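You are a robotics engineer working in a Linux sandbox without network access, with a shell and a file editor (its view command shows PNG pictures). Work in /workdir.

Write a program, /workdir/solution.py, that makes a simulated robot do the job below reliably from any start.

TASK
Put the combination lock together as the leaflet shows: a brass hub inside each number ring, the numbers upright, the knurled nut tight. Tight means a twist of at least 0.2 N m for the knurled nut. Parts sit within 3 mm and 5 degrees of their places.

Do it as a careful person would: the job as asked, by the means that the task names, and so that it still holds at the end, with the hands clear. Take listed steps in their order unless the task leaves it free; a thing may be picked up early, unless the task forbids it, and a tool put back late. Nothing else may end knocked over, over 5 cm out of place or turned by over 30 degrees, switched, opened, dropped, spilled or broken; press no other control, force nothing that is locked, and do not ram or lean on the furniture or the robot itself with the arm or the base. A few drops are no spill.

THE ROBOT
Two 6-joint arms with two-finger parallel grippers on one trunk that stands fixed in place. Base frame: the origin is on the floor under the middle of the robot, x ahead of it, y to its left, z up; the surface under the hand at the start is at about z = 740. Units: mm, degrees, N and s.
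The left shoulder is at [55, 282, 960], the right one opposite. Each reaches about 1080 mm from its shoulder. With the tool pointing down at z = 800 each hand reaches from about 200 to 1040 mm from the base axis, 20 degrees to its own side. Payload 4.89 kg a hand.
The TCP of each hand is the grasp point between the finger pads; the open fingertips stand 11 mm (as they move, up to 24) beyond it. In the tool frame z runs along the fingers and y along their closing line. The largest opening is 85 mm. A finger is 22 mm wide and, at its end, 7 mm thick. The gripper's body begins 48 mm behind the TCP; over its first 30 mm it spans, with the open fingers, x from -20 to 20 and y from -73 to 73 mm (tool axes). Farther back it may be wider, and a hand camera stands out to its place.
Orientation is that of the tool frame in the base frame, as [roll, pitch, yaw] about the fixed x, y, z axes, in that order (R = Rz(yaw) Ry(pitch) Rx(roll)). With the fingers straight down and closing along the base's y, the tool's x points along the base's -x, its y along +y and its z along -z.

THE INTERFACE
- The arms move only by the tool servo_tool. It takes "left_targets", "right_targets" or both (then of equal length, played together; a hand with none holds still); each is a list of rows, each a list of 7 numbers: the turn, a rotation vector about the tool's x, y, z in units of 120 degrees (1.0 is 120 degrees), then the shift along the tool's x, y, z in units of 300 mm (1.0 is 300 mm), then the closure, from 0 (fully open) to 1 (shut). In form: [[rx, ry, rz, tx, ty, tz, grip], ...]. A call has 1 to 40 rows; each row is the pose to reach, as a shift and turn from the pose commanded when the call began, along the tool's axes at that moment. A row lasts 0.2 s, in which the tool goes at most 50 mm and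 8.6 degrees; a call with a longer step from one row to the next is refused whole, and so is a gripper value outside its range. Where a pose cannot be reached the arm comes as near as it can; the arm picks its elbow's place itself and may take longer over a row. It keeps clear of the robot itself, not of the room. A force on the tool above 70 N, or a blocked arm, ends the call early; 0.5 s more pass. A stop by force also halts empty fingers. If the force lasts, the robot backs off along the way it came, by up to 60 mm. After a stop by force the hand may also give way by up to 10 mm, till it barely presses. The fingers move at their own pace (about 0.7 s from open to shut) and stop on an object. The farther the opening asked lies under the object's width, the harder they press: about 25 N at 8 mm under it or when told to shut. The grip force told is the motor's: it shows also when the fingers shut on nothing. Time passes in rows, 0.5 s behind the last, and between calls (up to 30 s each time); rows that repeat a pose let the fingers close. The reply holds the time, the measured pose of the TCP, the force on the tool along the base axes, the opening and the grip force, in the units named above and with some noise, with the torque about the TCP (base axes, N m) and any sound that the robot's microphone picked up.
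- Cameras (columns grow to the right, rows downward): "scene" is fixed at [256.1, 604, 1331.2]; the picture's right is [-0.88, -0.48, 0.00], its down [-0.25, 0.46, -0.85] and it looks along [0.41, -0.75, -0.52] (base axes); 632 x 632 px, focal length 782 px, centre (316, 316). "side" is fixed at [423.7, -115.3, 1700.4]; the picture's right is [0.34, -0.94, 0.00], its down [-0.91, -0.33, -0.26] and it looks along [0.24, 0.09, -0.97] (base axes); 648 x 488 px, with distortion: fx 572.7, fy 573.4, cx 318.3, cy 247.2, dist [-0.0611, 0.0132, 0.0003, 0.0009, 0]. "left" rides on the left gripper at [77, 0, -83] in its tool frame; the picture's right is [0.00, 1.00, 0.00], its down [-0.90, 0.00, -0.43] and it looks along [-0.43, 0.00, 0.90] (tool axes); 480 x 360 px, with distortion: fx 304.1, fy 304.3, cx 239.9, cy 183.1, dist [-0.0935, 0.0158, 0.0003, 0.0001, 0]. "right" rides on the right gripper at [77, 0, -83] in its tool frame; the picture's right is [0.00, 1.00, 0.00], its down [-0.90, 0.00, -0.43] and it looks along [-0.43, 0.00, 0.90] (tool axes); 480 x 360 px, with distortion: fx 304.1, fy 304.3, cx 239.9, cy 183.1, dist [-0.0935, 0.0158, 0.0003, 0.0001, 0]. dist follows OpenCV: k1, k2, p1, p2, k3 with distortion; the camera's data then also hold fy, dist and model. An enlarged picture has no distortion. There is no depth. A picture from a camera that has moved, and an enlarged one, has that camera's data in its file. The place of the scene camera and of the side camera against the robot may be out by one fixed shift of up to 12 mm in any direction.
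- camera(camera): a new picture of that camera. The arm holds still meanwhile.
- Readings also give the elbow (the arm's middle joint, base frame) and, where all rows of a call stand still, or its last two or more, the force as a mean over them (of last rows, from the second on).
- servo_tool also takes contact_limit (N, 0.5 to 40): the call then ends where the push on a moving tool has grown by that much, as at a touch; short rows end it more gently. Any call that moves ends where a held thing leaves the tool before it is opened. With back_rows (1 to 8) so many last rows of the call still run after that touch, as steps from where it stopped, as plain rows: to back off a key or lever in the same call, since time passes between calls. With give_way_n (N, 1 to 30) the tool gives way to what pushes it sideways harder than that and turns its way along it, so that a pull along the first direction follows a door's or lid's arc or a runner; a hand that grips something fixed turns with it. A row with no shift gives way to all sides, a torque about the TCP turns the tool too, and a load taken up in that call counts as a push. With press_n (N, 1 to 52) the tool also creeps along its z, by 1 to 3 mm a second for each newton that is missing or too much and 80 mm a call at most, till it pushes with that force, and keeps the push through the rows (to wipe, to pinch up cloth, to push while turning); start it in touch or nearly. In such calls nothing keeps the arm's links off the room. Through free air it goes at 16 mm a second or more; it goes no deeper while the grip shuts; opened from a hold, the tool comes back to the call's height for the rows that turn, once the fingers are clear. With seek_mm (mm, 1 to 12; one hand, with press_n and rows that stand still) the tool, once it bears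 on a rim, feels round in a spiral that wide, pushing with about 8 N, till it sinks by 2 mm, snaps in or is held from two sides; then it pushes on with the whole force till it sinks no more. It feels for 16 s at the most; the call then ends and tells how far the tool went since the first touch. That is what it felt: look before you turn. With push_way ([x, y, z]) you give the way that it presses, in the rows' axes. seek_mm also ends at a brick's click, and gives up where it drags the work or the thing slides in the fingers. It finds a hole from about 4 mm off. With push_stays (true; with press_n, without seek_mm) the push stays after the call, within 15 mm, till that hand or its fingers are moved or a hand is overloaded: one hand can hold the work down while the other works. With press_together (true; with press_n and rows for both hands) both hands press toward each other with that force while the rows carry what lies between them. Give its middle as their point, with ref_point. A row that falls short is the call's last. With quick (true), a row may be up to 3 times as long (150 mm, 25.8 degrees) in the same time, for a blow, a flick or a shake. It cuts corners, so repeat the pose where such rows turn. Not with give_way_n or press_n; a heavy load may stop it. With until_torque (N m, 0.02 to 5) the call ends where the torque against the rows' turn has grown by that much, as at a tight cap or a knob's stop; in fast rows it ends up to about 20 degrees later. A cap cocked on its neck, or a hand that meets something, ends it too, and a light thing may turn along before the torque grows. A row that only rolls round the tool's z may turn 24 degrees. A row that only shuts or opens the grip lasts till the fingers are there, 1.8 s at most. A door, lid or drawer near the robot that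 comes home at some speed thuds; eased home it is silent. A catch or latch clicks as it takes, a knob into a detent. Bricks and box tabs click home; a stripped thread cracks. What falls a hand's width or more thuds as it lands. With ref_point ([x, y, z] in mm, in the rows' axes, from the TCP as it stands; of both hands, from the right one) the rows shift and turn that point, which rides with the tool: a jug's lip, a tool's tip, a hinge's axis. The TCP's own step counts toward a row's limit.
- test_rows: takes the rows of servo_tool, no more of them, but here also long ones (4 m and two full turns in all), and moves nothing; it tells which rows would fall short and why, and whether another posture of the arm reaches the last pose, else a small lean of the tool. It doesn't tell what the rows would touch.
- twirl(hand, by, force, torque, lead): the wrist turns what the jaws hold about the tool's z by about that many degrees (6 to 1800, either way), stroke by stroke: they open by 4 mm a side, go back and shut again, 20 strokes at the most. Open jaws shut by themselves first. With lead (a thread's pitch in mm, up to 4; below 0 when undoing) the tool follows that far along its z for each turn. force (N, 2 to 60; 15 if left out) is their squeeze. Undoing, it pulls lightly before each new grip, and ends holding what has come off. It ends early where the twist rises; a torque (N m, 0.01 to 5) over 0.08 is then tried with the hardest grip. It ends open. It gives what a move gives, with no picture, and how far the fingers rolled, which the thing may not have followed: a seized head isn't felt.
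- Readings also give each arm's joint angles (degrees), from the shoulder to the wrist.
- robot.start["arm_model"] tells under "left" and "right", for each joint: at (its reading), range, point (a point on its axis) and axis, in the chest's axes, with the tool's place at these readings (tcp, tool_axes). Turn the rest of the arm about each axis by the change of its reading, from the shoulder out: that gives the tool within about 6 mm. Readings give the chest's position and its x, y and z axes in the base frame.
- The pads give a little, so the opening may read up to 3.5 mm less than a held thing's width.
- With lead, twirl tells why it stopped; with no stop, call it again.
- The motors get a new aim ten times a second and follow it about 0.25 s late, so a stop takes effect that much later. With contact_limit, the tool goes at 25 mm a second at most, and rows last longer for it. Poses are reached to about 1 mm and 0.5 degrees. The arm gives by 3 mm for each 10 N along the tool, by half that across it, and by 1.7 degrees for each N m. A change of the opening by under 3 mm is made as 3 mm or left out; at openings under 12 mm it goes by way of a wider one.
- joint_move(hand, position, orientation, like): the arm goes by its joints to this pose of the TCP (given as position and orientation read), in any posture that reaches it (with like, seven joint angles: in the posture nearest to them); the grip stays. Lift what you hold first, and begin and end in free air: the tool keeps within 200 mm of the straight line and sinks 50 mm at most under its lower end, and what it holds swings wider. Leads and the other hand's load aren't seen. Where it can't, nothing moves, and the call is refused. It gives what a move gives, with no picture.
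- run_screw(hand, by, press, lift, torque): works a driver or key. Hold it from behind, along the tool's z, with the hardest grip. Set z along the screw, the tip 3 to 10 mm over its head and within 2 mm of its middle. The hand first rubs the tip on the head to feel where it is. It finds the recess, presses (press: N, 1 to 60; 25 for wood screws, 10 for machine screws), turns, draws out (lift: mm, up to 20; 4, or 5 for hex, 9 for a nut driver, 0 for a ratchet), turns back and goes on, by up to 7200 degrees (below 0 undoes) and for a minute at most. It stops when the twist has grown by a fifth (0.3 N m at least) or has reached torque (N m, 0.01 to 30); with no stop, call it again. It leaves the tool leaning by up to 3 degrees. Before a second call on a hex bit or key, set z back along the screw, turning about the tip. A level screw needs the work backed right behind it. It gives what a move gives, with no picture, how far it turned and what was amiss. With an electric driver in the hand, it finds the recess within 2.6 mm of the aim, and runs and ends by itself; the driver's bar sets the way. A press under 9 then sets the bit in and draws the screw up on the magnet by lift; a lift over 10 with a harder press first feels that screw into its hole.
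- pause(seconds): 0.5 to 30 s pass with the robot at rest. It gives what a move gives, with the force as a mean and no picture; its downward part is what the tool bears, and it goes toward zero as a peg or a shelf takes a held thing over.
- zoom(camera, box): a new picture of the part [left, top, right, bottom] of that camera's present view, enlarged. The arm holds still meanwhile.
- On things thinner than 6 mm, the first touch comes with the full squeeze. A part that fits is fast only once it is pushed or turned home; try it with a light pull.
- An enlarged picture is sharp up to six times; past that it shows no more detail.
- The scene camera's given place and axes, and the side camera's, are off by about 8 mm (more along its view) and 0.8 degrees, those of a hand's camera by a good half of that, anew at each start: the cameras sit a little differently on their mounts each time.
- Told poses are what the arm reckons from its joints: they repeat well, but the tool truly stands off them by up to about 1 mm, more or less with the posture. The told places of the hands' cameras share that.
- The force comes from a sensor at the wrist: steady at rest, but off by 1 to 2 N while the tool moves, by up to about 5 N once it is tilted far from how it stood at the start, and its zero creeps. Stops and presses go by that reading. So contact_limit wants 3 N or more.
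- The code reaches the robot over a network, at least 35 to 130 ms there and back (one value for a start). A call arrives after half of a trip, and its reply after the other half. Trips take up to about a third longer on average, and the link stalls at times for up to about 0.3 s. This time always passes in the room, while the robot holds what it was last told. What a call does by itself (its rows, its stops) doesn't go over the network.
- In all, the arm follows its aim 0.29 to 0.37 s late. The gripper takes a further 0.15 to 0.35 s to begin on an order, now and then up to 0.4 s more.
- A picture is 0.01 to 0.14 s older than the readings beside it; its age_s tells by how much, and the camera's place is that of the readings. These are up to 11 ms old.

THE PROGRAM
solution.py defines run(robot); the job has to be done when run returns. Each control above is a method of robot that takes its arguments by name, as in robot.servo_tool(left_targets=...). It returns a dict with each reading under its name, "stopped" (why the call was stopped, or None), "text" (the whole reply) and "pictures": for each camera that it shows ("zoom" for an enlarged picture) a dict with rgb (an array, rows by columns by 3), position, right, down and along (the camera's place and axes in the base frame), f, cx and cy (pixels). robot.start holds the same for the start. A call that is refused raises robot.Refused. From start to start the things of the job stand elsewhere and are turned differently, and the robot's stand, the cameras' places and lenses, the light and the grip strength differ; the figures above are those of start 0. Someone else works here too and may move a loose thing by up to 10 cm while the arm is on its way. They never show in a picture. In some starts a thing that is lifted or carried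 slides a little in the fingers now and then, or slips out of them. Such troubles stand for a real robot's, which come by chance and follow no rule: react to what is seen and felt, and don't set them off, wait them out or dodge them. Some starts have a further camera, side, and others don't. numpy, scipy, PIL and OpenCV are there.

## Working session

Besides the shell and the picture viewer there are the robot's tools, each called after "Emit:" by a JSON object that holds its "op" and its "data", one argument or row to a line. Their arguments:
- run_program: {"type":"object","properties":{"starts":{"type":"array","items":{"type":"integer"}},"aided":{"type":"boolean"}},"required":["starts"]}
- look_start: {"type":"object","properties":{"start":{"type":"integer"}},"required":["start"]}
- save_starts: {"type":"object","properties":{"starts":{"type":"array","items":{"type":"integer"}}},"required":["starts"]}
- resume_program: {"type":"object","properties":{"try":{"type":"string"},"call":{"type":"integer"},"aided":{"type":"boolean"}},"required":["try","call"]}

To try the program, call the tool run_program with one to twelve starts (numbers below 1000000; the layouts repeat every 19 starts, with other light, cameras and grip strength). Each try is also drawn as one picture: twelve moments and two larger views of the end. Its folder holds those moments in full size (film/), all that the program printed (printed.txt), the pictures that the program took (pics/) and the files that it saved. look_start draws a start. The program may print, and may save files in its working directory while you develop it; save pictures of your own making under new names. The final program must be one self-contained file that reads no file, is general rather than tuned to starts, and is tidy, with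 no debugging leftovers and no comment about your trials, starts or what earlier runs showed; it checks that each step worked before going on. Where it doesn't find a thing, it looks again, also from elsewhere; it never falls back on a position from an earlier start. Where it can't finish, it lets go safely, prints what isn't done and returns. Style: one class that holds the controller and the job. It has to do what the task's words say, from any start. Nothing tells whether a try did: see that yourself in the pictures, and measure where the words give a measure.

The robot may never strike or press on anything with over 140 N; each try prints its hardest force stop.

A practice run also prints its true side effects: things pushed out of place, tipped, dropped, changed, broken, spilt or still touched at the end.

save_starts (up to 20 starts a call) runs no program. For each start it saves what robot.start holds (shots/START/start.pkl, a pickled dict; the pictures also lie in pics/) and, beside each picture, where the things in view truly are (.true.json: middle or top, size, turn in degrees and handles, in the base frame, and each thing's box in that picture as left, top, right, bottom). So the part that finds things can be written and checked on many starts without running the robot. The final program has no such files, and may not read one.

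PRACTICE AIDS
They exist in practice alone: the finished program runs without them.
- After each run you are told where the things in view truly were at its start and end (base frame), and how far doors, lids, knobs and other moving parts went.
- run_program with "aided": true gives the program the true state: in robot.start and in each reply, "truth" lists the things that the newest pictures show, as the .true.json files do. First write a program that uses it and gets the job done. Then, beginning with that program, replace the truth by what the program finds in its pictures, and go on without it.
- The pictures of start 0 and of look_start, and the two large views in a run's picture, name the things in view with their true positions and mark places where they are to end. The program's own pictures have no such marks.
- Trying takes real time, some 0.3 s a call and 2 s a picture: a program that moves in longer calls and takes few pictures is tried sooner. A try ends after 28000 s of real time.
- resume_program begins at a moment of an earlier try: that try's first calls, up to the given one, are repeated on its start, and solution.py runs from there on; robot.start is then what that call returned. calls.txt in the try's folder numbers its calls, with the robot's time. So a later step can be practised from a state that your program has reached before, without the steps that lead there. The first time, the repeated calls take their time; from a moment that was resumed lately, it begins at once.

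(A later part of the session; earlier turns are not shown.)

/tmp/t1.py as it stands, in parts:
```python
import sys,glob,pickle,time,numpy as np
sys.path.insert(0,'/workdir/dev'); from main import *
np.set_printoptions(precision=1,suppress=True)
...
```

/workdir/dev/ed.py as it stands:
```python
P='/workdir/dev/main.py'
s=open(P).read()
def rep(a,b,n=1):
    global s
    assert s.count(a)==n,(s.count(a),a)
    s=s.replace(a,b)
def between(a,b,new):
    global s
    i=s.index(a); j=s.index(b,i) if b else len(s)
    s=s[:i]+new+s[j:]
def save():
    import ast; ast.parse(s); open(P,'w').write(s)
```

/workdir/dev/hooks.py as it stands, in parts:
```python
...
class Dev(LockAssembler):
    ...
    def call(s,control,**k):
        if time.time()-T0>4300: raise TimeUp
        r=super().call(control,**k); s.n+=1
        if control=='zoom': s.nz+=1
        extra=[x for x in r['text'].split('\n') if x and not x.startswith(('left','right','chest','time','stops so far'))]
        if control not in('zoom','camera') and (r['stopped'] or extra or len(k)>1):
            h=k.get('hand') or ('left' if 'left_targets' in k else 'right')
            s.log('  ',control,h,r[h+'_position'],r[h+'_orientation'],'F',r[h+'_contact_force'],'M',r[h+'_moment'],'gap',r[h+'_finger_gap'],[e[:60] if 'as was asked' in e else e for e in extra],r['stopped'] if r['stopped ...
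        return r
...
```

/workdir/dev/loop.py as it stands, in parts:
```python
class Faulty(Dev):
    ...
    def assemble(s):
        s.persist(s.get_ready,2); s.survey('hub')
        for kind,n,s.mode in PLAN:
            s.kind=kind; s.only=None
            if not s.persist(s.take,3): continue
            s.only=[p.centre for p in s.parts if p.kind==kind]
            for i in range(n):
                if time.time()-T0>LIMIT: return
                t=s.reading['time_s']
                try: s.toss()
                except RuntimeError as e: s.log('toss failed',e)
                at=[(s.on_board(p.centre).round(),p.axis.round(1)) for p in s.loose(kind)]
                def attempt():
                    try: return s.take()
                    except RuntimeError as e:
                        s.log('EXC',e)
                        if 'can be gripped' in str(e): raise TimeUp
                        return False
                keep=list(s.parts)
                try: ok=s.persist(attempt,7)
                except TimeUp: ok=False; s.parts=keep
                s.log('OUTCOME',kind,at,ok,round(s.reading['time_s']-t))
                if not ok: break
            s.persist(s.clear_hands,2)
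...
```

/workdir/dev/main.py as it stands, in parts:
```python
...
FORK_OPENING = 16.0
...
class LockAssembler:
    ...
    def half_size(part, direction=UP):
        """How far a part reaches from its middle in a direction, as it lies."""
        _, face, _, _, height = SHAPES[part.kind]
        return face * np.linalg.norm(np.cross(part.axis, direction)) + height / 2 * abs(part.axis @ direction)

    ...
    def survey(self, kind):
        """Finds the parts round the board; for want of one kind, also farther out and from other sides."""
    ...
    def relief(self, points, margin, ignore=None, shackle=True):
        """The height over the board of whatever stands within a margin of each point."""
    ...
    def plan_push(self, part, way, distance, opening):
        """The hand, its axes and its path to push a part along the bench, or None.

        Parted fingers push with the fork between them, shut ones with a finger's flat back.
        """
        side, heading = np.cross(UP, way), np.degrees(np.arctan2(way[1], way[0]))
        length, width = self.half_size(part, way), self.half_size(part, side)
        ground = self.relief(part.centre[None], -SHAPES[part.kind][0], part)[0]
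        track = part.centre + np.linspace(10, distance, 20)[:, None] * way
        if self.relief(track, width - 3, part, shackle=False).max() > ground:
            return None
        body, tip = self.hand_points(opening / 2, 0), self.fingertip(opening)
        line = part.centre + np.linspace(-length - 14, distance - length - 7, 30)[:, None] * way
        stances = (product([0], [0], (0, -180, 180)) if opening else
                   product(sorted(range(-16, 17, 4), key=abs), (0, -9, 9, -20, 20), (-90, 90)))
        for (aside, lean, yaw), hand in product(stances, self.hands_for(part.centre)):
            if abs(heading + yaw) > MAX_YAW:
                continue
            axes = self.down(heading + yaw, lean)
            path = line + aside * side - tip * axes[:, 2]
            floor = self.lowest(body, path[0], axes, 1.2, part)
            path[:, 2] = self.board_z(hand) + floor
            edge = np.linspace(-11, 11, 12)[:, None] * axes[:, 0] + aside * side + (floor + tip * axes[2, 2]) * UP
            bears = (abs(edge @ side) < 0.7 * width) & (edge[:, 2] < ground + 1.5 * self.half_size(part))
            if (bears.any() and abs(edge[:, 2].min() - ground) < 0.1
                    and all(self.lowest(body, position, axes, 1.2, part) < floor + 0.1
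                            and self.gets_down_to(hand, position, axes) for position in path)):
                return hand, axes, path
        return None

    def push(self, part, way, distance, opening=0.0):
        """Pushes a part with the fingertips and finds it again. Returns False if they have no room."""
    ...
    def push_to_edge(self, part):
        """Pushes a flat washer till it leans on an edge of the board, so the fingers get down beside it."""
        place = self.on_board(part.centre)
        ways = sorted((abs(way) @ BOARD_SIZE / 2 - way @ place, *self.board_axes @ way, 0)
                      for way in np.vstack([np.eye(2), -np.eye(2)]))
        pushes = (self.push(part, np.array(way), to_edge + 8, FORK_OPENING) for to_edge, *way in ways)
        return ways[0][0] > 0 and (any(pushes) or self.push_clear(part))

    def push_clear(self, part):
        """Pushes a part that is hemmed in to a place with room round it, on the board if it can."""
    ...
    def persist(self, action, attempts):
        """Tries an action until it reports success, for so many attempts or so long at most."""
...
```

Emit:
{"op": "run_program", "data": {
  "starts": [1,3,6,12,16]
}}

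```text
start 1: the program ran to its end; ended at 1495 s after 647 calls; force stops 0; side effects: none; picture: runs/026_start1/film.png
truly, at the start (base frame, mm): brass hub middle [684.0, 125.0, 754.0], turned -60.0 degrees; number ring middle [568.0, -93.0, 754.0], turned 1.0 degrees; brass hub middle [659.0, -85.0, 754.0], turned 55.0 degrees; number ring middle [749.0, 133.0, 745.0], turned -61.0 degrees; brass hub middle [747.0, 71.0, 745.0], turned -61.0 degrees; number ring middle [646.0, 67.0, 754.0], turned 10.0 degrees; brass hub middle [680.0, 1.0, 754.0], turned -136.0 degrees; number ring middle [737.0, -26.0, 750.0], turned -141.0 degrees; thrust washer middle [520.0, 55.0, 759.0], turned -90.0 degrees; end collar middle [526.0, 206.0, 755.0], turned 147.0 degrees; knurled nut middle [544.0, -164.0, 756.0], turned -45.0 degrees; lock barrel middle [615.0, -20.0, 808.0], turned -90.0 degrees; lock board middle [600.0, -20.0, 757.0], turned -90.0 degrees; yellow t-shirt middle [673.0, -471.0, 772.0], its own corners (two of the hem, then the upper outer ends) [[594.0, -475.0, 741.0], [666.0, -467.0, 741.0], [722.0, -569.0, 741.0], [618.0, -394.0, 741.0]], the middle of its top edge [757.0, -493.0, 745.0], 20% lying open; lock leaflet middle [884.0, -20.0, 873.0], turned -90.0 degrees
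truly, at the end (base frame, mm): brass hub middle [732.0, 157.0, 745.0], turned -111.0 degrees; number ring middle [568.0, -93.0, 754.0], turned 1.0 degrees; brass hub middle [591.0, -219.0, 754.0], turned -68.0 degrees; number ring middle [750.0, 132.0, 745.0], turned -62.0 degrees; brass hub middle [655.0, -12.0, 756.0], turned -58.0 degrees; number ring middle [646.0, 67.0, 754.0], turned 10.0 degrees; brass hub middle [672.0, 181.0, 754.0], turned -17.0 degrees; number ring middle [737.0, -26.0, 750.0], turned -141.0 degrees; thrust washer middle [658.0, -27.0, 750.0], turned -71.0 degrees; end collar middle [532.0, 200.0, 755.0], turned -22.0 degrees; knurled nut middle [544.0, -164.0, 756.0], turned -45.0 degrees; yellow t-shirt middle [673.0, -471.0, 772.0], its own corners (two of the hem, then the upper outer ends) [[594.0, -475.0, 741.0], [666.0, -467.0, 741.0], [722.0, -569.0, 741.0], [618.0, -394.0, 741.0]], the middle of its top edge [757.0, -493.0, 745.0], 20% lying open; new gear middle [540.0, -750.0, 767.0], turned -90.0 degrees
Trouble: stopped in row 2 (left hand): the held thing left the tool; the commanded pose is now the measured one.
Trouble: the hub is no longer where it was.

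start 3: the program ran to its end; ended at 1718 s after 700 calls; force stops 0; side effects: lk hub3 is still touched; picture: runs/026_start3/film.png
truly, at the start (base frame, mm): brass hub middle [622.0, -56.0, 754.0], turned 106.0 degrees; number ring middle [725.0, -15.0, 753.0], turned 132.0 degrees; brass hub middle [605.0, -96.0, 754.0], turned -61.0 degrees; number ring middle [606.0, 307.0, 754.0], turned -178.0 degrees; brass hub middle [746.0, -75.0, 745.0], turned 81.0 degrees; number ring middle [723.0, 229.0, 754.0], turned 82.0 degrees; brass hub middle [706.0, 112.0, 754.0], turned 142.0 degrees; number ring middle [639.0, 243.0, 754.0], turned 13.0 degrees; thrust washer middle [520.0, 205.0, 759.0], turned -90.0 degrees; end collar middle [525.0, 103.0, 755.0], turned 100.0 degrees; knurled nut middle [434.0, 85.0, 747.0], turned 78.0 degrees; yellow t-shirt middle [673.0, -321.0, 772.0], its own corners (two of the hem, then the upper outer ends) [[594.0, -325.0, 741.0], [666.0, -317.0, 741.0], [722.0, -419.0, 741.0], [618.0, -244.0, 741.0]], the middle of its top edge [757.0, -343.0, 745.0], 20% lying open; lock barrel middle [615.0, 130.0, 808.0], turned -90.0 degrees; lock board middle [600.0, 130.0, 757.0], turned -90.0 degrees; lock leaflet middle [884.0, 130.0, 873.0], turned -90.0 degrees
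truly, at the end (base frame, mm): brass hub middle [622.0, -56.0, 754.0], turned 106.0 degrees; number ring middle [725.0, -15.0, 753.0], turned 132.0 degrees; brass hub middle [605.0, -96.0, 754.0], turned -61.0 degrees; number ring middle [606.0, 307.0, 754.0], turned -178.0 degrees; brass hub middle [646.0, 125.0, 754.0], turned -153.0 degrees; number ring middle [723.0, 229.0, 754.0], turned 82.0 degrees; brass hub middle [701.0, 34.0, 897.0], turned -159.0 degrees; number ring middle [639.0, 243.0, 754.0], turned 13.0 degrees; thrust washer middle [586.0, 78.0, 750.0], turned -177.0 degrees; end collar middle [530.0, 31.0, 755.0], turned 125.0 degrees; knurled nut middle [434.0, 85.0, 747.0], turned 78.0 degrees; lock barrel middle [615.0, 130.0, 808.0], turned -90.0 degrees; lock leaflet middle [884.0, 130.0, 873.0], turned -90.0 degrees; lock board middle [600.0, 130.0, 757.0], turned -90.0 degrees; new gear middle [540.0, -600.0, 767.0], turned -90.0 degrees; yellow t-shirt middle [673.0, -321.0, 772.0], its own corners (two of the hem, then the upper outer ends) [[594.0, -325.0, 741.0], [666.0, -317.0, 741.0], [722.0, -419.0, 741.0], [618.0, -244.0, 741.0]], the middle of its top edge [757.0, -343.0, 745.0], 20% lying open

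start 6: the program ran to its end; ended at 1554 s after 672 calls; force stops 0; side effects: none; picture: runs/026_start6/film.png
truly, at the start (base frame, mm): brass hub middle [742.0, 100.0, 754.0], turned 65.0 degrees; number ring middle [697.0, 165.0, 754.0], turned 60.0 degrees; brass hub middle [662.0, -145.0, 754.0], turned 86.0 degrees; number ring middle [786.0, 20.0, 754.0], turned 101.0 degrees; brass hub middle [848.0, 140.0, 745.0], turned 132.0 degrees; number ring middle [816.0, 87.0, 754.0], turned 16.0 degrees; brass hub middle [847.0, -13.0, 745.0], turned -150.0 degrees; number ring middle [800.0, 233.0, 754.0], turned -1.0 degrees; thrust washer middle [620.0, 105.0, 759.0], turned -90.0 degrees; end collar middle [610.0, 281.0, 755.0], turned -49.0 degrees; knurled nut middle [496.0, 60.0, 747.0], turned -53.0 degrees; lock barrel middle [715.0, 30.0, 808.0], turned -90.0 degrees; lock board middle [700.0, 30.0, 757.0], turned -90.0 degrees; yellow t-shirt middle [773.0, -421.0, 772.0], its own corners (two of the hem, then the upper outer ends) [[694.0, -425.0, 741.0], [766.0, -417.0, 741.0], [822.0, -519.0, 741.0], [718.0, -344.0, 741.0]], the middle of its top edge [857.0, -443.0, 745.0], 20% lying open
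truly, at the end (base frame, mm): brass hub middle [770.0, 149.0, 754.0], turned -99.0 degrees; number ring middle [697.0, 165.0, 754.0], turned 60.0 degrees; brass hub middle [671.0, -131.0, 754.0], turned -74.0 degrees; number ring middle [797.0, 27.0, 754.0], turned 118.0 degrees; brass hub middle [730.0, -72.0, 754.0], turned 117.0 degrees; number ring middle [816.0, 87.0, 754.0], turned 16.0 degrees; brass hub middle [847.0, -13.0, 745.0], turned -150.0 degrees; number ring middle [800.0, 233.0, 754.0], turned -1.0 degrees; thrust washer middle [634.0, -55.0, 750.0], turned -141.0 degrees; end collar middle [631.0, 249.0, 755.0], turned -57.0 degrees; knurled nut middle [496.0, 60.0, 747.0], turned -53.0 degrees; new gear middle [640.0, -700.0, 767.0], turned -90.0 degrees; yellow t-shirt middle [773.0, -421.0, 772.0], its own corners (two of the hem, then the upper outer ends) [[694.0, -425.0, 741.0], [766.0, -417.0, 741.0], [822.0, -519.0, 741.0], [718.0, -344.0, 741.0]], the middle of its top edge [857.0, -443.0, 745.0], 20% lying open

start 12: the program ran to its end; ended at 1873 s after 755 calls; force stops 0; side effects: lk hub1 is still touched; picture: runs/026_start12/film.png
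truly, at the start (base frame, mm): brass hub middle [615.0, -69.0, 754.0], turned 1.0 degrees; number ring middle [781.0, 109.0, 751.0], turned -169.0 degrees; brass hub middle [682.0, 91.0, 754.0], turned -7.0 degrees; number ring middle [638.0, 44.0, 754.0], turned -12.0 degrees; brass hub middle [759.0, -126.0, 754.0], turned -51.0 degrees; number ring middle [750.0, -2.0, 754.0], turned 163.0 degrees; brass hub middle [792.0, -55.0, 745.0], turned 42.0 degrees; number ring middle [795.0, 207.0, 745.0], turned 163.0 degrees; thrust washer middle [570.0, 55.0, 759.0], turned -90.0 degrees; end collar middle [496.0, -229.0, 746.0], turned 163.0 degrees; knurled nut middle [455.0, -88.0, 747.0], turned 179.0 degrees; yellow t-shirt middle [723.0, -471.0, 772.0], its own corners (two of the hem, then the upper outer ends) [[644.0, -475.0, 741.0], [716.0, -467.0, 741.0], [772.0, -569.0, 741.0], [668.0, -394.0, 741.0]], the middle of its top edge [807.0, -493.0, 745.0], 20% lying open; lock barrel middle [665.0, -20.0, 808.0], turned -90.0 degrees; lock board middle [650.0, -20.0, 757.0], turned -90.0 degrees; lock leaflet middle [934.0, -20.0, 873.0], turned -90.0 degrees
truly, at the end (base frame, mm): brass hub middle [615.0, -69.0, 754.0], turned 1.0 degrees; number ring middle [781.0, 109.0, 751.0], turned -169.0 degrees; brass hub middle [640.0, 122.0, 897.0], turned 113.0 degrees; number ring middle [638.0, 44.0, 754.0], turned -12.0 degrees; brass hub middle [640.0, -199.0, 754.0], turned 66.0 degrees; number ring middle [750.0, -2.0, 754.0], turned 163.0 degrees; brass hub middle [681.0, -119.0, 754.0], turned -130.0 degrees; number ring middle [795.0, 207.0, 745.0], turned 163.0 degrees; thrust washer middle [618.0, -119.0, 750.0], turned -106.0 degrees; end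 collar middle [581.0, -239.0, 755.0], turned 122.0 degrees; knurled nut middle [455.0, -88.0, 747.0], turned 179.0 degrees; lock barrel middle [665.0, -20.0, 808.0], turned -90.0 degrees; lock board middle [650.0, -20.0, 757.0], turned -90.0 degrees; lock leaflet middle [934.0, -20.0, 873.0], turned -90.0 degrees; yellow t-shirt middle [723.0, -471.0, 772.0], its own corners (two of the hem, then the upper outer ends) [[644.0, -475.0, 741.0], [716.0, -467.0, 741.0], [772.0, -569.0, 741.0], [668.0, -394.0, 741.0]], the middle of its top edge [807.0, -493.0, 745.0], 20% lying open; new gear middle [590.0, -750.0, 767.0], turned -90.0 degrees

start 16: the program ran to its end; ended at 1622 s after 561 calls; force stops 0; side effects: lk hub0 is still touched; picture: runs/026_start16/film.png
truly, at the start (base frame, mm): brass hub middle [581.0, -144.0, 754.0], turned 146.0 degrees; number ring middle [641.0, 175.0, 754.0], turned -22.0 degrees; brass hub middle [713.0, 52.0, 754.0], turned -130.0 degrees; number ring middle [649.0, 292.0, 754.0], turned 93.0 degrees; brass hub middle [633.0, -123.0, 754.0], turned 66.0 degrees; number ring middle [571.0, 134.0, 754.0], turned -90.0 degrees; brass hub middle [740.0, -48.0, 745.0], turned -4.0 degrees; number ring middle [568.0, 264.0, 754.0], turned -159.0 degrees; thrust washer middle [520.0, 155.0, 759.0], turned -90.0 degrees; end collar middle [417.0, 156.0, 746.0], turned 96.0 degrees; knurled nut middle [559.0, -82.0, 756.0], turned -131.0 degrees; yellow t-shirt middle [673.0, -370.0, 772.0], its own corners (two of the hem, then the upper outer ends) [[594.0, -375.0, 741.0], [666.0, -366.0, 741.0], [722.0, -469.0, 741.0], [618.0, -294.0, 741.0]], the middle of its top edge [757.0, -393.0, 745.0],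 20% lying open; lock barrel middle [614.0, 80.0, 808.0], turned -90.0 degrees; lock leaflet middle [872.0, 83.0, 873.0], turned -92.0 degrees; lock board middle [600.0, 80.0, 757.0], turned -90.0 degrees
truly, at the end (base frame, mm): brass hub middle [632.0, -3.0, 897.0], turned -166.0 degrees; number ring middle [641.0, 175.0, 754.0], turned -22.0 degrees; brass hub middle [713.0, 52.0, 754.0], turned -130.0 degrees; number ring middle [649.0, 292.0, 754.0], turned 93.0 degrees; brass hub middle [670.0, -59.0, 754.0], turned -112.0 degrees; number ring middle [570.0, 134.0, 754.0], turned -94.0 degrees; brass hub middle [740.0, -48.0, 745.0], turned -4.0 degrees; number ring middle [568.0, 264.0, 754.0], turned -159.0 degrees; thrust washer middle [540.0, 119.0, 750.0], turned -82.0 degrees; end collar middle [417.0, 156.0, 746.0], turned 96.0 degrees; knurled nut middle [559.0, -82.0, 756.0], turned -131.0 degrees; lock barrel middle [614.0, 80.0, 808.0], turned -90.0 degrees; lock board middle [600.0, 80.0, 757.0], turned -90.0 degrees; lock leaflet middle [872.0, 83.0, 873.0], turned -92.0 degrees; yellow t-shirt middle [673.0, -370.0, 772.0], its own corners (two of the hem, then the upper outer ends) [[594.0, -375.0, 741.0], [666.0, -366.0, 741.0], [722.0, -469.0, 741.0], [618.0, -294.0, 741.0]], the middle of its top edge [757.0, -393.0, 745.0], 20% lying open
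```

```bash
cd /workdir; for n in 1 3 6 12 16; do echo "== $n"; grep -E "OUTCOME|PUSH|EXC|ASIDE|toss failed|CONFIRM.*True" runs/026_start$n/log.txt | sed -e 's/array(//g; s/  */ /g; s/stopped in row//' | cut -c1-130; done
```

```text
== 1
[94|194s|251] OUTCOME hub [] True 19
[107|212s|265] OUTCOME hub [] True 18
[120|230s|277] OUTCOME hub [] True 18
[133|248s|288] OUTCOME hub [] True 18
[146|267s|301] OUTCOME hub [] True 18
[172|359s|431] ASIDE hub
[193|429s|535] ASIDE hub
[205|474s|650] PUSH washer [ 53.86 -16.98] [0. 0. 1.] right [0.5 0.87] 65 0.0 lean -9.0 tip [ 45.62 -47.25]
[214|516s|677] EXC the washer was hemmed in and was pushed clear
[220|550s|769] EXC no washer was found that can be gripped
[220|550s|769] OUTCOME washer [([ 54., -17.]), [0., 0., 1.]))] False 266
[251|632s|830] EXC the hub is no longer where it was
[254|639s|851] EXC no hub was found that can be gripped
[254|639s|851] OUTCOME hub [([54., 9.]), [-0. , 0.2, 1. ]))] False 49
[305|762s|980] OUTCOME hub [] True 18
[318|780s|993] OUTCOME hub [] True 18
[331|797s|1007] OUTCOME hub [] True 18
[344|816s|1020] OUTCOME hub [] True 18
[357|834s|1032] OUTCOME hub [] True 18
[374|862s|1057] OUTCOME hub [] True 28
[406|912s|1092] EXC  4 (left hand): the held thing left the tool; the commanded pose is now the measured one
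[420|933s|1107] OUTCOME collar [] True 42
[435|955s|1122] OUTCOME collar [] True 23
[477|1076s|1290] OUTCOME hub [] True 69
[505|1144s|1388] OUTCOME hub [] True 69
[535|1222s|1502] OUTCOME hub [] True 77
[561|1288s|1605] OUTCOME hub [] True 67
[587|1354s|1682] OUTCOME hub [] True 66
[612|1434s|1789] CONFIRM hub [ 711.56 -127.67 757.25] True
[623|1453s|1804] ASIDE hub
[638|1480s|1824] OUTCOME hub [] True 125
== 3
[104|234s|297] CONFIRM hub [732.71 -77.1 749.22] True
[112|248s|305] ASIDE hub
[127|275s|322] OUTCOME hub [] True 97
[151|318s|360] EXC the hub is no longer where it was
[167|348s|395] OUTCOME hub [] True 73
[185|380s|427] OUTCOME hub [] True 32
[203|411s|457] OUTCOME hub [] True 32
[221|443s|489] OUTCOME hub [] True 31
[246|503s|581] PUSH washer [ 59.95 -31.1 ] [0.01 0.01 1. ] left [ 0. -1.] 45 0.0 lean -20.0 tip [59.95 -0.76]
[256|537s|597] EXC the washer lay too flat to be gripped and was pushed toward an edge
[259|548s|642] PUSH washer [ 57. -58.51] [0.01 0. 1. ] left [-0.87 -0.5 ] 45 0.0 lean -9.0 tip [ 83.28 -43.34]
[269|580s|659] EXC the washer lay too flat to be gripped and was pushed toward an edge
[272|593s|700] PUSH washer [ 33.31 -70.93] [ 0. -0. 1.] left [-0.87 -0.5 ] 45 0.0 lean -9.0 tip [ 59.57 -55.76]
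[282|623s|716] EXC the washer lay too flat to be gripped and was pushed toward an edge
[285|633s|753] PUSH washer [ 7.5 -87.03] [0.01 0. 1. ] left [1. 0.] 120.50238201022633 16.0 lean -0.0 tip [-22.84 -87.03]
[295|661s|774] EXC the washer lay too flat to be gripped and was pushed toward an edge
[312|726s|904] PUSH washer [ 53.36 -85.96] [0.01 0. 1. ] left [1. 0.] 74.64044877484417 16.0 lean -0.0 tip [ 23.02 -85.96]
[322|756s|932] EXC the washer lay too flat to be gripped and was pushed toward an edge
[337|808s|1025] PUSH washer [ 89.39 -85.55] [ 0.01 -0. 1. ] left [1. 0.] 38.612288879667815 16.0 lean -0.0 tip [ 59.05 -85.55]
[347|837s|1052] EXC the washer lay too flat to be gripped and was pushed toward an edge
[354|857s|1062] OUTCOME washer [([ 60., -31.]), [0., 0., 1.]))] True 385
[366|920s|1183] EXC the washer is hemmed in
[366|920s|1258] EXC no washer was found that can be gripped
[366|920s|1258] OUTCOME washer [([-14., -52.]), [-0., 0., 1.]))] False 62
[388|999s|1316] OUTCOME hub [([ 67., -18.]), [0., 0., 1.]))] True 32
[396|1033s|1383] EXC no hub was found that can be gripped
[396|1033s|1383] OUTCOME hub [([47., -5.]), [-0., 0., 1.]))] False 34
[417|1096s|1456] OUTCOME hub [] True 20
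[428|1122s|1492] CONFIRM hub [731. 107.31 749.55] True
[436|1136s|1504] ASIDE hub
[451|1163s|1526] OUTCOME hub [] True 68
[484|1253s|1644] OUTCOME hub [] True 90
[506|1302s|1704] OUTCOME hub [] True 49
[528|1351s|1766] OUTCOME hub [] True 49
[550|1400s|1822] OUTCOME hub [] True 49
[581|1453s|1858] OUTCOME collar [] True 23
[596|1475s|1873] OUTCOME collar [] True 22
[634|1573s|1979] OUTCOME hub [] True 49
[656|1622s|2032] OUTCOME hub [] True 48
[678|1671s|2087] OUTCOME hub [] True 49
[700|1718s|2138] OUTCOME hub [] True 47
== 6
[86|160s|183] OUTCOME hub [] True 18
[103|187s|200] OUTCOME hub [] True 26
[116|205s|213] OUTCOME hub [] True 18
[129|223s|224] OUTCOME hub [] True 19
[142|242s|237] OUTCOME hub [] True 18
[167|301s|321] PUSH washer [-49.97 -38.05] [-0.02 -0. 1. ] left [-0.87 0.5 ] 45 0.0 lean 9.0 tip [-27.7 -60.15]
[177|338s|346] EXC the washer lay too flat to be gripped and was pushed toward an edge
[190|385s|440] PUSH washer [ -60.09 -128.03] [0.01 0. 1. ] right [-1. 0.] 67.90649552208072 16.0 lean -0.0 tip [ -29.76 -128.03]
[200|415s|456] EXC the washer lay too flat to be gripped and was pushed toward an edge
[211|434s|469] OUTCOME washer [([-50., -38.]), [-0., 0., 1.]))] True 162
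[231|506s|585] EXC the ring is no longer where it was
[235|528s|644] PUSH washer [ 56.55 -33.71] [0.02 0.02 1. ] right [ 0. -1.] 45 0.0 lean -9.0 tip [60.55 -3.36]
[245|559s|661] EXC the washer lay too flat to be gripped and was pushed toward an edge
[248|573s|716] PUSH washer [ 56.19 -66.07] [-0.01 0. 1. ] right [-0.87 -0.5 ] 45 0.0 lean -9.0 tip [ 82.46 -50.91]
[258|608s|734] EXC the washer lay too flat to be gripped and was pushed toward an edge
[261|622s|780] PUSH washer [ 26.74 -82.65] [-0.01 -0.01 1. ] right [-1. -0.] 45 0.0 lean -9.0 tip [ 57.08 -82.65]
[271|657s|798] EXC the washer lay too flat to be gripped and was pushed toward an edge
[274|672s|846] PUSH washer [ -0.1 -80.31] [-0. -0. 1.] right [-1. -0.] 45 0.0 lean -9.0 tip [ 30.23 -80.31]
[284|707s|864] EXC the washer lay too flat to be gripped and was pushed toward an edge
[287|722s|923] PUSH washer [-27.89 -78.63] [0.01 0. 1. ] right [-1. -0.] 45 0.0 lean -9.0 tip [ 2.45 -78.63]
[297|758s|941] EXC the washer lay too flat to be gripped and was pushed toward an edge
[300|771s|995] PUSH washer [-57.49 -79.31] [0.01 0. 1. ] right [-0.87 -0.5 ] 45 0.0 lean -0.0 tip [-31.21 -64.14]
[310|807s|1021] EXC the washer lay too flat to be gripped and was pushed toward an edge
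[310|807s|1021] OUTCOME washer [([ 57., -34.]), [0., 0., 1.]))] False 373
[331|866s|1071] OUTCOME hub [([ 54., -10.]), [0., 0., 1.]))] True 37
[344|902s|1107] OUTCOME hub [([54., 10.]), [-0., -0., 1.]))] True 36
[357|940s|1155] OUTCOME hub [([54., 13.]), [ 0., -0., 1.]))] True 37
[396|1024s|1252] OUTCOME hub [] True 49
[419|1082s|1330] OUTCOME hub [] True 58
[440|1128s|1390] OUTCOME hub [] True 46
[463|1186s|1466] OUTCOME hub [] True 58
[489|1251s|1536] OUTCOME hub [] True 65
[512|1309s|1609] OUTCOME hub [] True 58
[543|1359s|1651] OUTCOME collar [] True 22
[558|1382s|1667] OUTCOME collar [] True 22
[587|1430s|1707] OUTCOME hub [] True 19
[600|1448s|1721] OUTCOME hub [] True 18
[613|1466s|1737] OUTCOME hub [] True 18
[626|1484s|1749] EXC  7 (left hand): the held thing left the tool; the commanded pose is now the measured one
[637|1500s|1760] OUTCOME hub [] True 34
[650|1518s|1773] OUTCOME hub [] True 18
[663|1537s|1788] OUTCOME hub [] True 19
== 12
[92|188s|235] OUTCOME hub [] True 19
[105|206s|250] OUTCOME hub [] True 18
[118|224s|262] OUTCOME hub [] True 18
[131|243s|274] OUTCOME hub [] True 18
[144|261s|285] OUTCOME hub [] True 18
[170|328s|393] PUSH washer [ 60.39 -24.97] [0. 0.02 1. ] right [ 0. -1.] 65 0.0 lean -9.0 tip [60.39 5.38]
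[180|364s|418] EXC the washer lay too flat to be gripped and was pushed toward an edge
[192|399s|439] EXC the fingers missed the washer
[201|422s|481] PUSH washer [ 62.38 -49.76] [ 0. -0. 1.] right [-0.87 -0.5 ] 45 0.0 lean -9.0 tip [ 88.65 -34.6 ]
[211|452s|496] EXC the washer lay too flat to be gripped and was pushed toward an edge
[214|471s|547] PUSH washer [ 36.08 -62.79] [-0. 0.01 1. ] right [-0.87 -0.5 ] 45 0.0 lean -9.0 tip [ 62.35 -47.62]
[224|504s|580] EXC the washer lay too flat to be gripped and was pushed toward an edge
[246|604s|767] PUSH washer [ 17.82 -74.66] [ 0. -0. 1.] right [-0.87 -0.5 ] 45 0.0 lean -9.0 tip [ 44.09 -59.49]
[256|634s|794] EXC the washer lay too flat to be gripped and was pushed toward an edge
[268|680s|871] PUSH washer [ 7.32 -82.23] [ 0. -0. 1.] right [-0.87 -0.5 ] 45 0.0 lean -9.0 tip [ 33.59 -67.06]
[278|710s|886] EXC the washer lay too flat to be gripped and was pushed toward an edge
[281|723s|945] PUSH washer [-20.63 -99.59] [-0. 0. 1.] right [-1. 0.] 107.3692904277417 16.0 lean -0.0 tip [ 9.7 -99.59]
[291|754s|970] EXC the washer lay too flat to be gripped and was pushed toward an edge
[291|754s|970] OUTCOME washer [([ 61., -25.]), [0., 0., 1.]))] False 463
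[323|847s|1060] OUTCOME hub [([55., -7.]), [-0., 0., 1.]))] True 68
[331|870s|1088] CONFIRM hub [715.2 -26.24 758.39] True
[338|883s|1097] ASIDE hub
[353|910s|1114] OUTCOME hub [([65., -7.]), [-0.9, -0.5, 0. ]))] True 64
[375|961s|1162] OUTCOME hub [] True 51
[423|1085s|1326] OUTCOME hub [] True 92
[452|1162s|1438] OUTCOME hub [] True 77
[479|1256s|1591] CONFIRM hub [ 721.15 -133.51 757.98] True
[486|1269s|1601] ASIDE hub
[501|1297s|1625] OUTCOME hub [] True 135
[522|1343s|1673] OUTCOME hub [] True 46
[548|1423s|1775] OUTCOME hub [] True 80
[576|1504s|1863] OUTCOME hub [] True 81
[613|1580s|1931] OUTCOME collar [] True 46
[634|1628s|1979] OUTCOME collar [] True 48
[663|1679s|2013] OUTCOME hub [] True 18
[676|1698s|2028] OUTCOME hub [] True 19
[689|1716s|2041] OUTCOME hub [] True 19
[702|1734s|2054] OUTCOME hub [] True 18
[733|1833s|2173] CONFIRM hub [701.64 97.83 758.91] True
[740|1845s|2180] ASIDE hub
[755|1873s|2200] OUTCOME hub [] True 139
== 16
[105|277s|407] CONFIRM hub [ 607.94 -135. 758.24] True
[112|290s|415] ASIDE hub
[127|318s|435] OUTCOME hub [] True 128
[156|411s|590] EXC  6 (right hand): the held thing left the tool; the commanded pose is now the measured one
[176|456s|651] OUTCOME hub [] True 138
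[197|502s|704] OUTCOME hub [] True 46
[218|552s|766] OUTCOME hub [] True 49
[241|610s|838] OUTCOME hub [] True 58
[271|692s|938] EXC the fingers missed the washer
[285|750s|1024] EXC the fingers missed the washer
[299|810s|1110] EXC the fingers missed the washer
[313|874s|1207] EXC the fingers missed the washer
[343|1014s|1432] EXC the fingers missed the ring
[347|1034s|1491] PUSH washer [-59.51 36.15] [ 0. -0. 1.] left [-0.87 -0.5 ] 45 0.0 lean 9.0 tip [-35.24 54.78]
[357|1066s|1521] EXC the washer lay too flat to be gripped and was pushed toward an edge
[371|1136s|1635] EXC the fingers missed the washer
[371|1136s|1635] OUTCOME washer [([-55., 27.]), [-0., 0., 1.]))] False 497
[401|1201s|1689] OUTCOME hub [] True 47
[419|1241s|1733] OUTCOME hub [] True 40
[432|1272s|1761] OUTCOME hub [([56., 17.]), [ 0., -0., 1.]))] True 31
[480|1394s|1883] OUTCOME hub [] True 85
[507|1470s|1970] OUTCOME hub [] True 76
[534|1547s|2053] OUTCOME hub [] True 77
[561|1622s|2136] OUTCOME hub [] True 75
```

```bash
cd /workdir && for n in 3 6 12 1; do echo "== $n"; grep -E -A7 "PUSH washer" runs/026_start$n/log.txt | grep -E "PUSH|servo_tool|ID examine|ID none" | sed -e 's/  */ /g; s/(left hand): the force.*//; s/(right hand): the force.*//' | cut -c1-170 | head -$([ $n = 3 ] && echo 26 || echo 12); done
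```

```text
== 3
[246|503s|581] PUSH washer [ 59.95 -31.1 ] [0.01 0.01 1. ] left [ 0. -1.] 45 0.0 lean -20.0 tip [59.95 -0.76]
[250|525s|589] servo_tool left [667.9, 130.4, 774.7] [179.8, -20.0, -179.9] F [1.1, -1.3, 0.4] M [0.14, 0.14, -0.03] gap 0.0 ['stopped in row 9 
[252|532s|592] servo_tool left [669.1, 78.3, 776.1] [179.8, -20.0, -179.9] F [1.4, 0.4, 3.3] M [0.19, 0.21, -0.04] gap 0.0 [] None
[256|537s|597] ID examine washer z88 [657.15 72.32 750.59] d [-3.41 17.47 0.25] tilt [ 0.18 -0. ] score 0.79 1 0s left
[259|548s|642] PUSH washer [ 57. -58.51] [0.01 0. 1. ] left [-0.87 -0.5 ] 45 0.0 lean -9.0 tip [ 83.28 -43.34]
[263|568s|650] servo_tool left [686.0, 84.4, 773.8] [-179.8, -8.9, 120.1] F [0.1, -0.6, 1.2] M [0.11, 0.03, 0.01] gap 0.0 ['stopped in row 9 
[265|574s|654] servo_tool left [641.0, 58.2, 775.8] [-179.8, -8.8, 120.1] F [2.0, 0.6, 2.6] M [0.03, 0.1, 0.01] gap 0.0 [] None
[269|580s|659] ID examine washer z90 [633.77 59.99 750.55] d [15.12 10.13 0.45] tilt [0.04 0.04] score 0.78 1 0s left
[272|593s|700] PUSH washer [ 33.31 -70.93] [ 0. -0. 1.] left [-0.87 -0.5 ] 45 0.0 lean -9.0 tip [ 59.57 -55.76]
[276|611s|707] servo_tool left [662.2, 72.0, 773.8] [-179.9, -8.9, 120.1] F [0.9, -0.4, 1.7] M [0.06, 0.15, 0.03] gap 0.0 ['stopped in row 8 
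[278|618s|711] servo_tool left [617.0, 46.3, 775.9] [-180.0, -8.8, 120.2] F [2.2, 0.1, 2.9] M [0.07, 0.12, 0.02] gap 0.0 [] None
[282|623s|716] ID examine washer z92 [607.53 43.97 751. ] d [12.56 6.56 0.61] tilt [0.27 0.1 ] score 0.78 1 0s left
[285|633s|753] PUSH washer [ 7.5 -87.03] [0.01 0. 1. ] left [1. 0.] 120.50238201022633 16.0 lean -0.0 tip [-22.84 -87.03]
[289|652s|760] servo_tool left [578.1, 43.7, 772.8] [180.0, 0.0, 180.0] F [0.7, -0.5, 1.1] M [0.08, 0.09, 0.0] gap 16.1 ['stopped in row 9 
[291|656s|762] servo_tool left [627.5, 43.8, 773.5] [180.0, 0.0, -179.9] F [0.8, -0.3, 0.6] M [0.05, 0.11, -0.01] gap 16.1 ['stopped in row 9 
[295|661s|774] ID none examine z94 [728.62 44.04 750.11]
[301|672s|812] ID none identify z98 [540.64 207.4 751.04]
[303|692s|832] ID none examine z99 [506.04 206.29 759.13]
[312|726s|904] PUSH washer [ 53.36 -85.96] [0.01 0. 1. ] left [1. 0.] 74.64044877484417 16.0 lean -0.0 tip [ 23.02 -85.96]
[316|748s|911] servo_tool left [623.9, 44.9, 772.8] [-179.9, -0.2, 180.0] F [0.4, -0.3, 0.9] M [0.09, 0.05, 0.02] gap 16.1 ['stopped in row 8 
[318|752s|913] servo_tool left [667.8, 44.3, 774.6] [-179.9, -0.1, 180.0] F [1.9, -0.5, 2.8] M [0.1, 0.06, -0.01] gap 16.1 ['stopped in row 8 
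[322|756s|932] ID none examine z105 [728.62 45.11 749.89]
[327|768s|950] ID none identify z108 [515.27 208.15 751.04]
[328|768s|968] ID none identify z109 [546.52 206.06 751.04]
[331|785s|980] ID none identify z111 [ 597.38 -221.16 751.04]
[337|808s|1025] PUSH washer [ 89.39 -85.55] [ 0.01 -0. 1. ] left [1. 0.] 38.612288879667815 16.0 lean -0.0 tip [ 59.05 -85.55]
== 6
[167|301s|321] PUSH washer [-49.97 -38.05] [-0.02 -0. 1. ] left [-0.87 0.5 ] 45 0.0 lean 9.0 tip [-27.7 -60.15]
[171|326s|330] servo_tool left [671.8, -34.4, 773.7] [180.0, 8.9, -120.3] F [-0.2, -0.6, 1.5] M [0.06, -0.06, 0.02] gap 0.0 ['stopped in row 8 
[173|333s|332] servo_tool left [626.1, -9.2, 774.4] [180.0, 8.9, -120.3] F [-0.6, -0.9, 0.3] M [0.12, -0.1, 0.0] gap 0.0 [] None
[177|338s|346] ID none examine z58 [612.25 13.11 749.69]
[182|348s|371] ID none identify z61 [615.96 107.58 750.7 ]
[183|348s|390] ID none identify z62 [647.88 108.05 750.7 ]
[190|385s|440] PUSH washer [ -60.09 -128.03] [0.01 0. 1. ] right [-1. 0.] 67.90649552208072 16.0 lean -0.0 tip [ -29.76 -128.03]
[194|405s|447] servo_tool right [671.7, -99.4, 773.2] [-179.9, 0.1, 179.7] F [0.1, -0.2, 1.0] M [0.03, 0.02, -0.01] gap 16.0 ['stopped in row 8 
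[196|410s|450] servo_tool right [596.4, -99.7, 773.9] [-179.9, 0.1, 179.7] F [0.5, 0.1, 0.4] M [-0.01, 0.09, -0.02] gap 16.0 [] None
[200|415s|456] ID examine washer z66 [ 574. -100.8 745.62] d [ 0.81 -1.42 -4. ] tilt [-13.17 -0.33] score 0.79 1 0s right
[235|528s|644] PUSH washer [ 56.55 -33.71] [0.02 0.02 1. ] right [ 0. -1.] 45 0.0 lean -9.0 tip [60.55 -3.36]
[239|548s|652] servo_tool right [765.5, 25.3, 774.3] [-179.7, -8.9, 179.8] F [0.6, 0.0, 1.7] M [0.01, 0.09, 0.0] gap 0.0 ['stopped in row 8 
== 12
[170|328s|393] PUSH washer [ 60.39 -24.97] [0. 0.02 1. ] right [ 0. -1.] 65 0.0 lean -9.0 tip [60.39 5.38]
[174|354s|401] servo_tool right [715.1, -13.1, 773.8] [-179.9, -8.7, -180.0] F [0.6, -0.3, 0.7] M [0.04, 0.12, -0.02] gap 0.0 ['stopped in row 8 
[176|360s|405] servo_tool right [714.7, -65.0, 775.9] [-179.8, -8.7, 179.9] F [-0.3, -1.0, 3.0] M [-0.04, 0.05, 0.0] gap 0.0 ['stopped in row 23 
[180|364s|418] ID none examine z60 [ 710.67 -108.87 749.91]
[201|422s|481] PUSH washer [ 62.38 -49.76] [ 0. -0. 1.] right [-0.87 -0.5 ] 45 0.0 lean -9.0 tip [ 88.65 -34.6 ]
[205|440s|487] servo_tool right [740.9, -56.8, 774.2] [179.8, -8.9, 120.0] F [0.3, 0.1, 1.0] M [-0.02, 0.04, 0.03] gap 0.0 ['stopped in row 8 
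[207|446s|491] servo_tool right [695.6, -83.2, 775.9] [179.7, -8.9, 120.0] F [0.5, 1.3, 3.8] M [-0.08, -0.11, 0.0] gap 0.0 [] None
[211|452s|496] ID examine washer z67 [686.33 -81.96 749.49] d [12.65 9.2 -0.27] tilt [-0.03 0.16] score 0.77 1 0s right
[214|471s|547] PUSH washer [ 36.08 -62.79] [-0. 0.01 1. ] right [-0.87 -0.5 ] 45 0.0 lean -9.0 tip [ 62.35 -47.62]
[218|492s|555] servo_tool right [714.9, -69.6, 773.8] [-179.9, -8.8, 120.2] F [0.2, 0.3, 0.4] M [-0.01, -0.01, 0.01] gap 0.0 ['stopped in row 8 
[220|498s|558] servo_tool right [679.2, -90.5, 775.4] [-179.9, -8.8, 120.2] F [-1.3, -1.1, 2.5] M [0.0, -0.04, -0.01] gap 0.0 ['stopped in row 19 
[224|504s|580] ID none examine z69 [ 647.38 -104.19 749.85]
== 1
[205|474s|650] PUSH washer [ 53.86 -16.98] [0. 0. 1.] right [0.5 0.87] 65 0.0 lean -9.0 tip [ 45.62 -47.25]
[208|507s|661] servo_tool right [650.2, -68.8, 774.1] [179.9, -8.8, 150.0] F [-0.4, 0.0, 1.0] M [0.0, 0.02, -0.01] gap 0.0 ['stopped in row 8 
[210|512s|664] servo_tool right [666.0, -39.0, 775.0] [179.9, -8.9, 150.0] F [-0.6, 0.4, 0.8] M [0.01, -0.08, -0.04] gap 0.0 ['stopped in row 16 
[214|516s|677] ID none examine z66 [687.11 19.9 750.81]
```

```bash
cd /workdir && cat > /tmp/e.py <<'E'
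import sys; sys.path.insert(0,'/workdir/dev')
import ed
ed.rep("product([0], [0], (0, -180, 180))","product([0], (0, -9, 9), (0, -180, 180))")
ed.rep("self.relief(track, width - 3,","self.relief(track, width - 5,")
ed.rep('''            bears = (abs(edge @ side) < 0.7 * width) & (edge[:, 2] < ground + 1.5 * self.half_size(part))
''','''            bears = ((edge @ way > (edge @ way).max() - 1) & (abs(edge @ side) < 0.7 * width)
                     & (edge[:, 2] < ground + 1.5 * self.half_size(part)))
''')
ed.rep('''        """Pushes a flat washer till it leans on an edge of the board, so the fingers get down beside it."""
''','''        """Pushes a flat washer till it leans on an edge of the board, so the fingers get down beside it.

        Where the fork has no room, shut fingers nudge it a short way first.
        """
''')
ed.rep('''        pushes = (self.push(part, np.array(way), to_edge + 8, FORK_OPENING) for to_edge, *way in ways)
        return ways[0][0] > 0 and (any(pushes) or self.push_clear(part))
''','''        pushes = [(np.array(way), to_edge + 8, FORK_OPENING) for to_edge, *way in ways]
        pushes += [(way, 30) for way, _, _ in pushes if way @ (part.centre - self.tip) > -10]
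        return ways[0][0] > 0 and any(self.push(part, *push) for push in pushes)
''')
ed.save()
s=open('/workdir/dev/loop.py').read()
import re
s=re.sub(r"SEED=2;.*","SEED=3; PLAN=[('washer',3,'near'),('washer',3,'lift'),('washer',3,'near')]; LIMIT=1500",s)
s=s.replace("s.persist(attempt,7)","s.persist(attempt,10)").replace("s.survey('hub')","s.survey('hub'); s.done=8; s.parts=[p for p in s.parts]")
s=s.replace("; s.done=8; s.parts=[p for p in s.parts]","; s.done=8")
open('/workdir/dev/loop.py','w').write(s)
E
python /tmp/e.py; python /tmp/t1.py 024_start4 | cut -c1-130 | grep -E "washer|start"; cat dev/main.py dev/hooks.py dev/loop.py | sed 's/time.time()-T0>4300/time.time()-T0>1900/' > solution.py; python -c "import ast;ast.parse(open('solution.py').read())"
```

```text
024_start4 [699.1 130.3 868. ]
washer 53 -8 [0. 0. 1.] | left way [ 0. -1.] 30 yaw -0.0 lean -9.0 tip from [61.  22.3] edge True | left way [ 0. -1.] 65 yaw -0.0
washer 0 54 [0. 0. 1.] | left way [-1.  0.] 30 yaw 90.0 lean -9.0 tip from [30.3 54. ] edge True | left way [1. 0.] 90 yaw 90.0 le
washer -54 0 [0. 0. 1.] | left way [ 0. -1.] 30 yaw -0.0 lean 9.0 tip from [-54.   30.3] edge True | left way [ 0. -1.] 90 yaw -0.
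washer 60 150 [0. 0. 1.] | left way [1. 0.] 68 yaw -0.0 lean -0.0 tip from [ 29.7 150. ] edge True | left way [-1. -0.] 45 yaw -90
washer -100 -50 [0. 0. 1.] | left way [-1.  0.] 28 yaw -0.0 lean -0.0 tip from [-69.7 -50. ] edge True | left way [ 0.5 -0.9] 45 y
```

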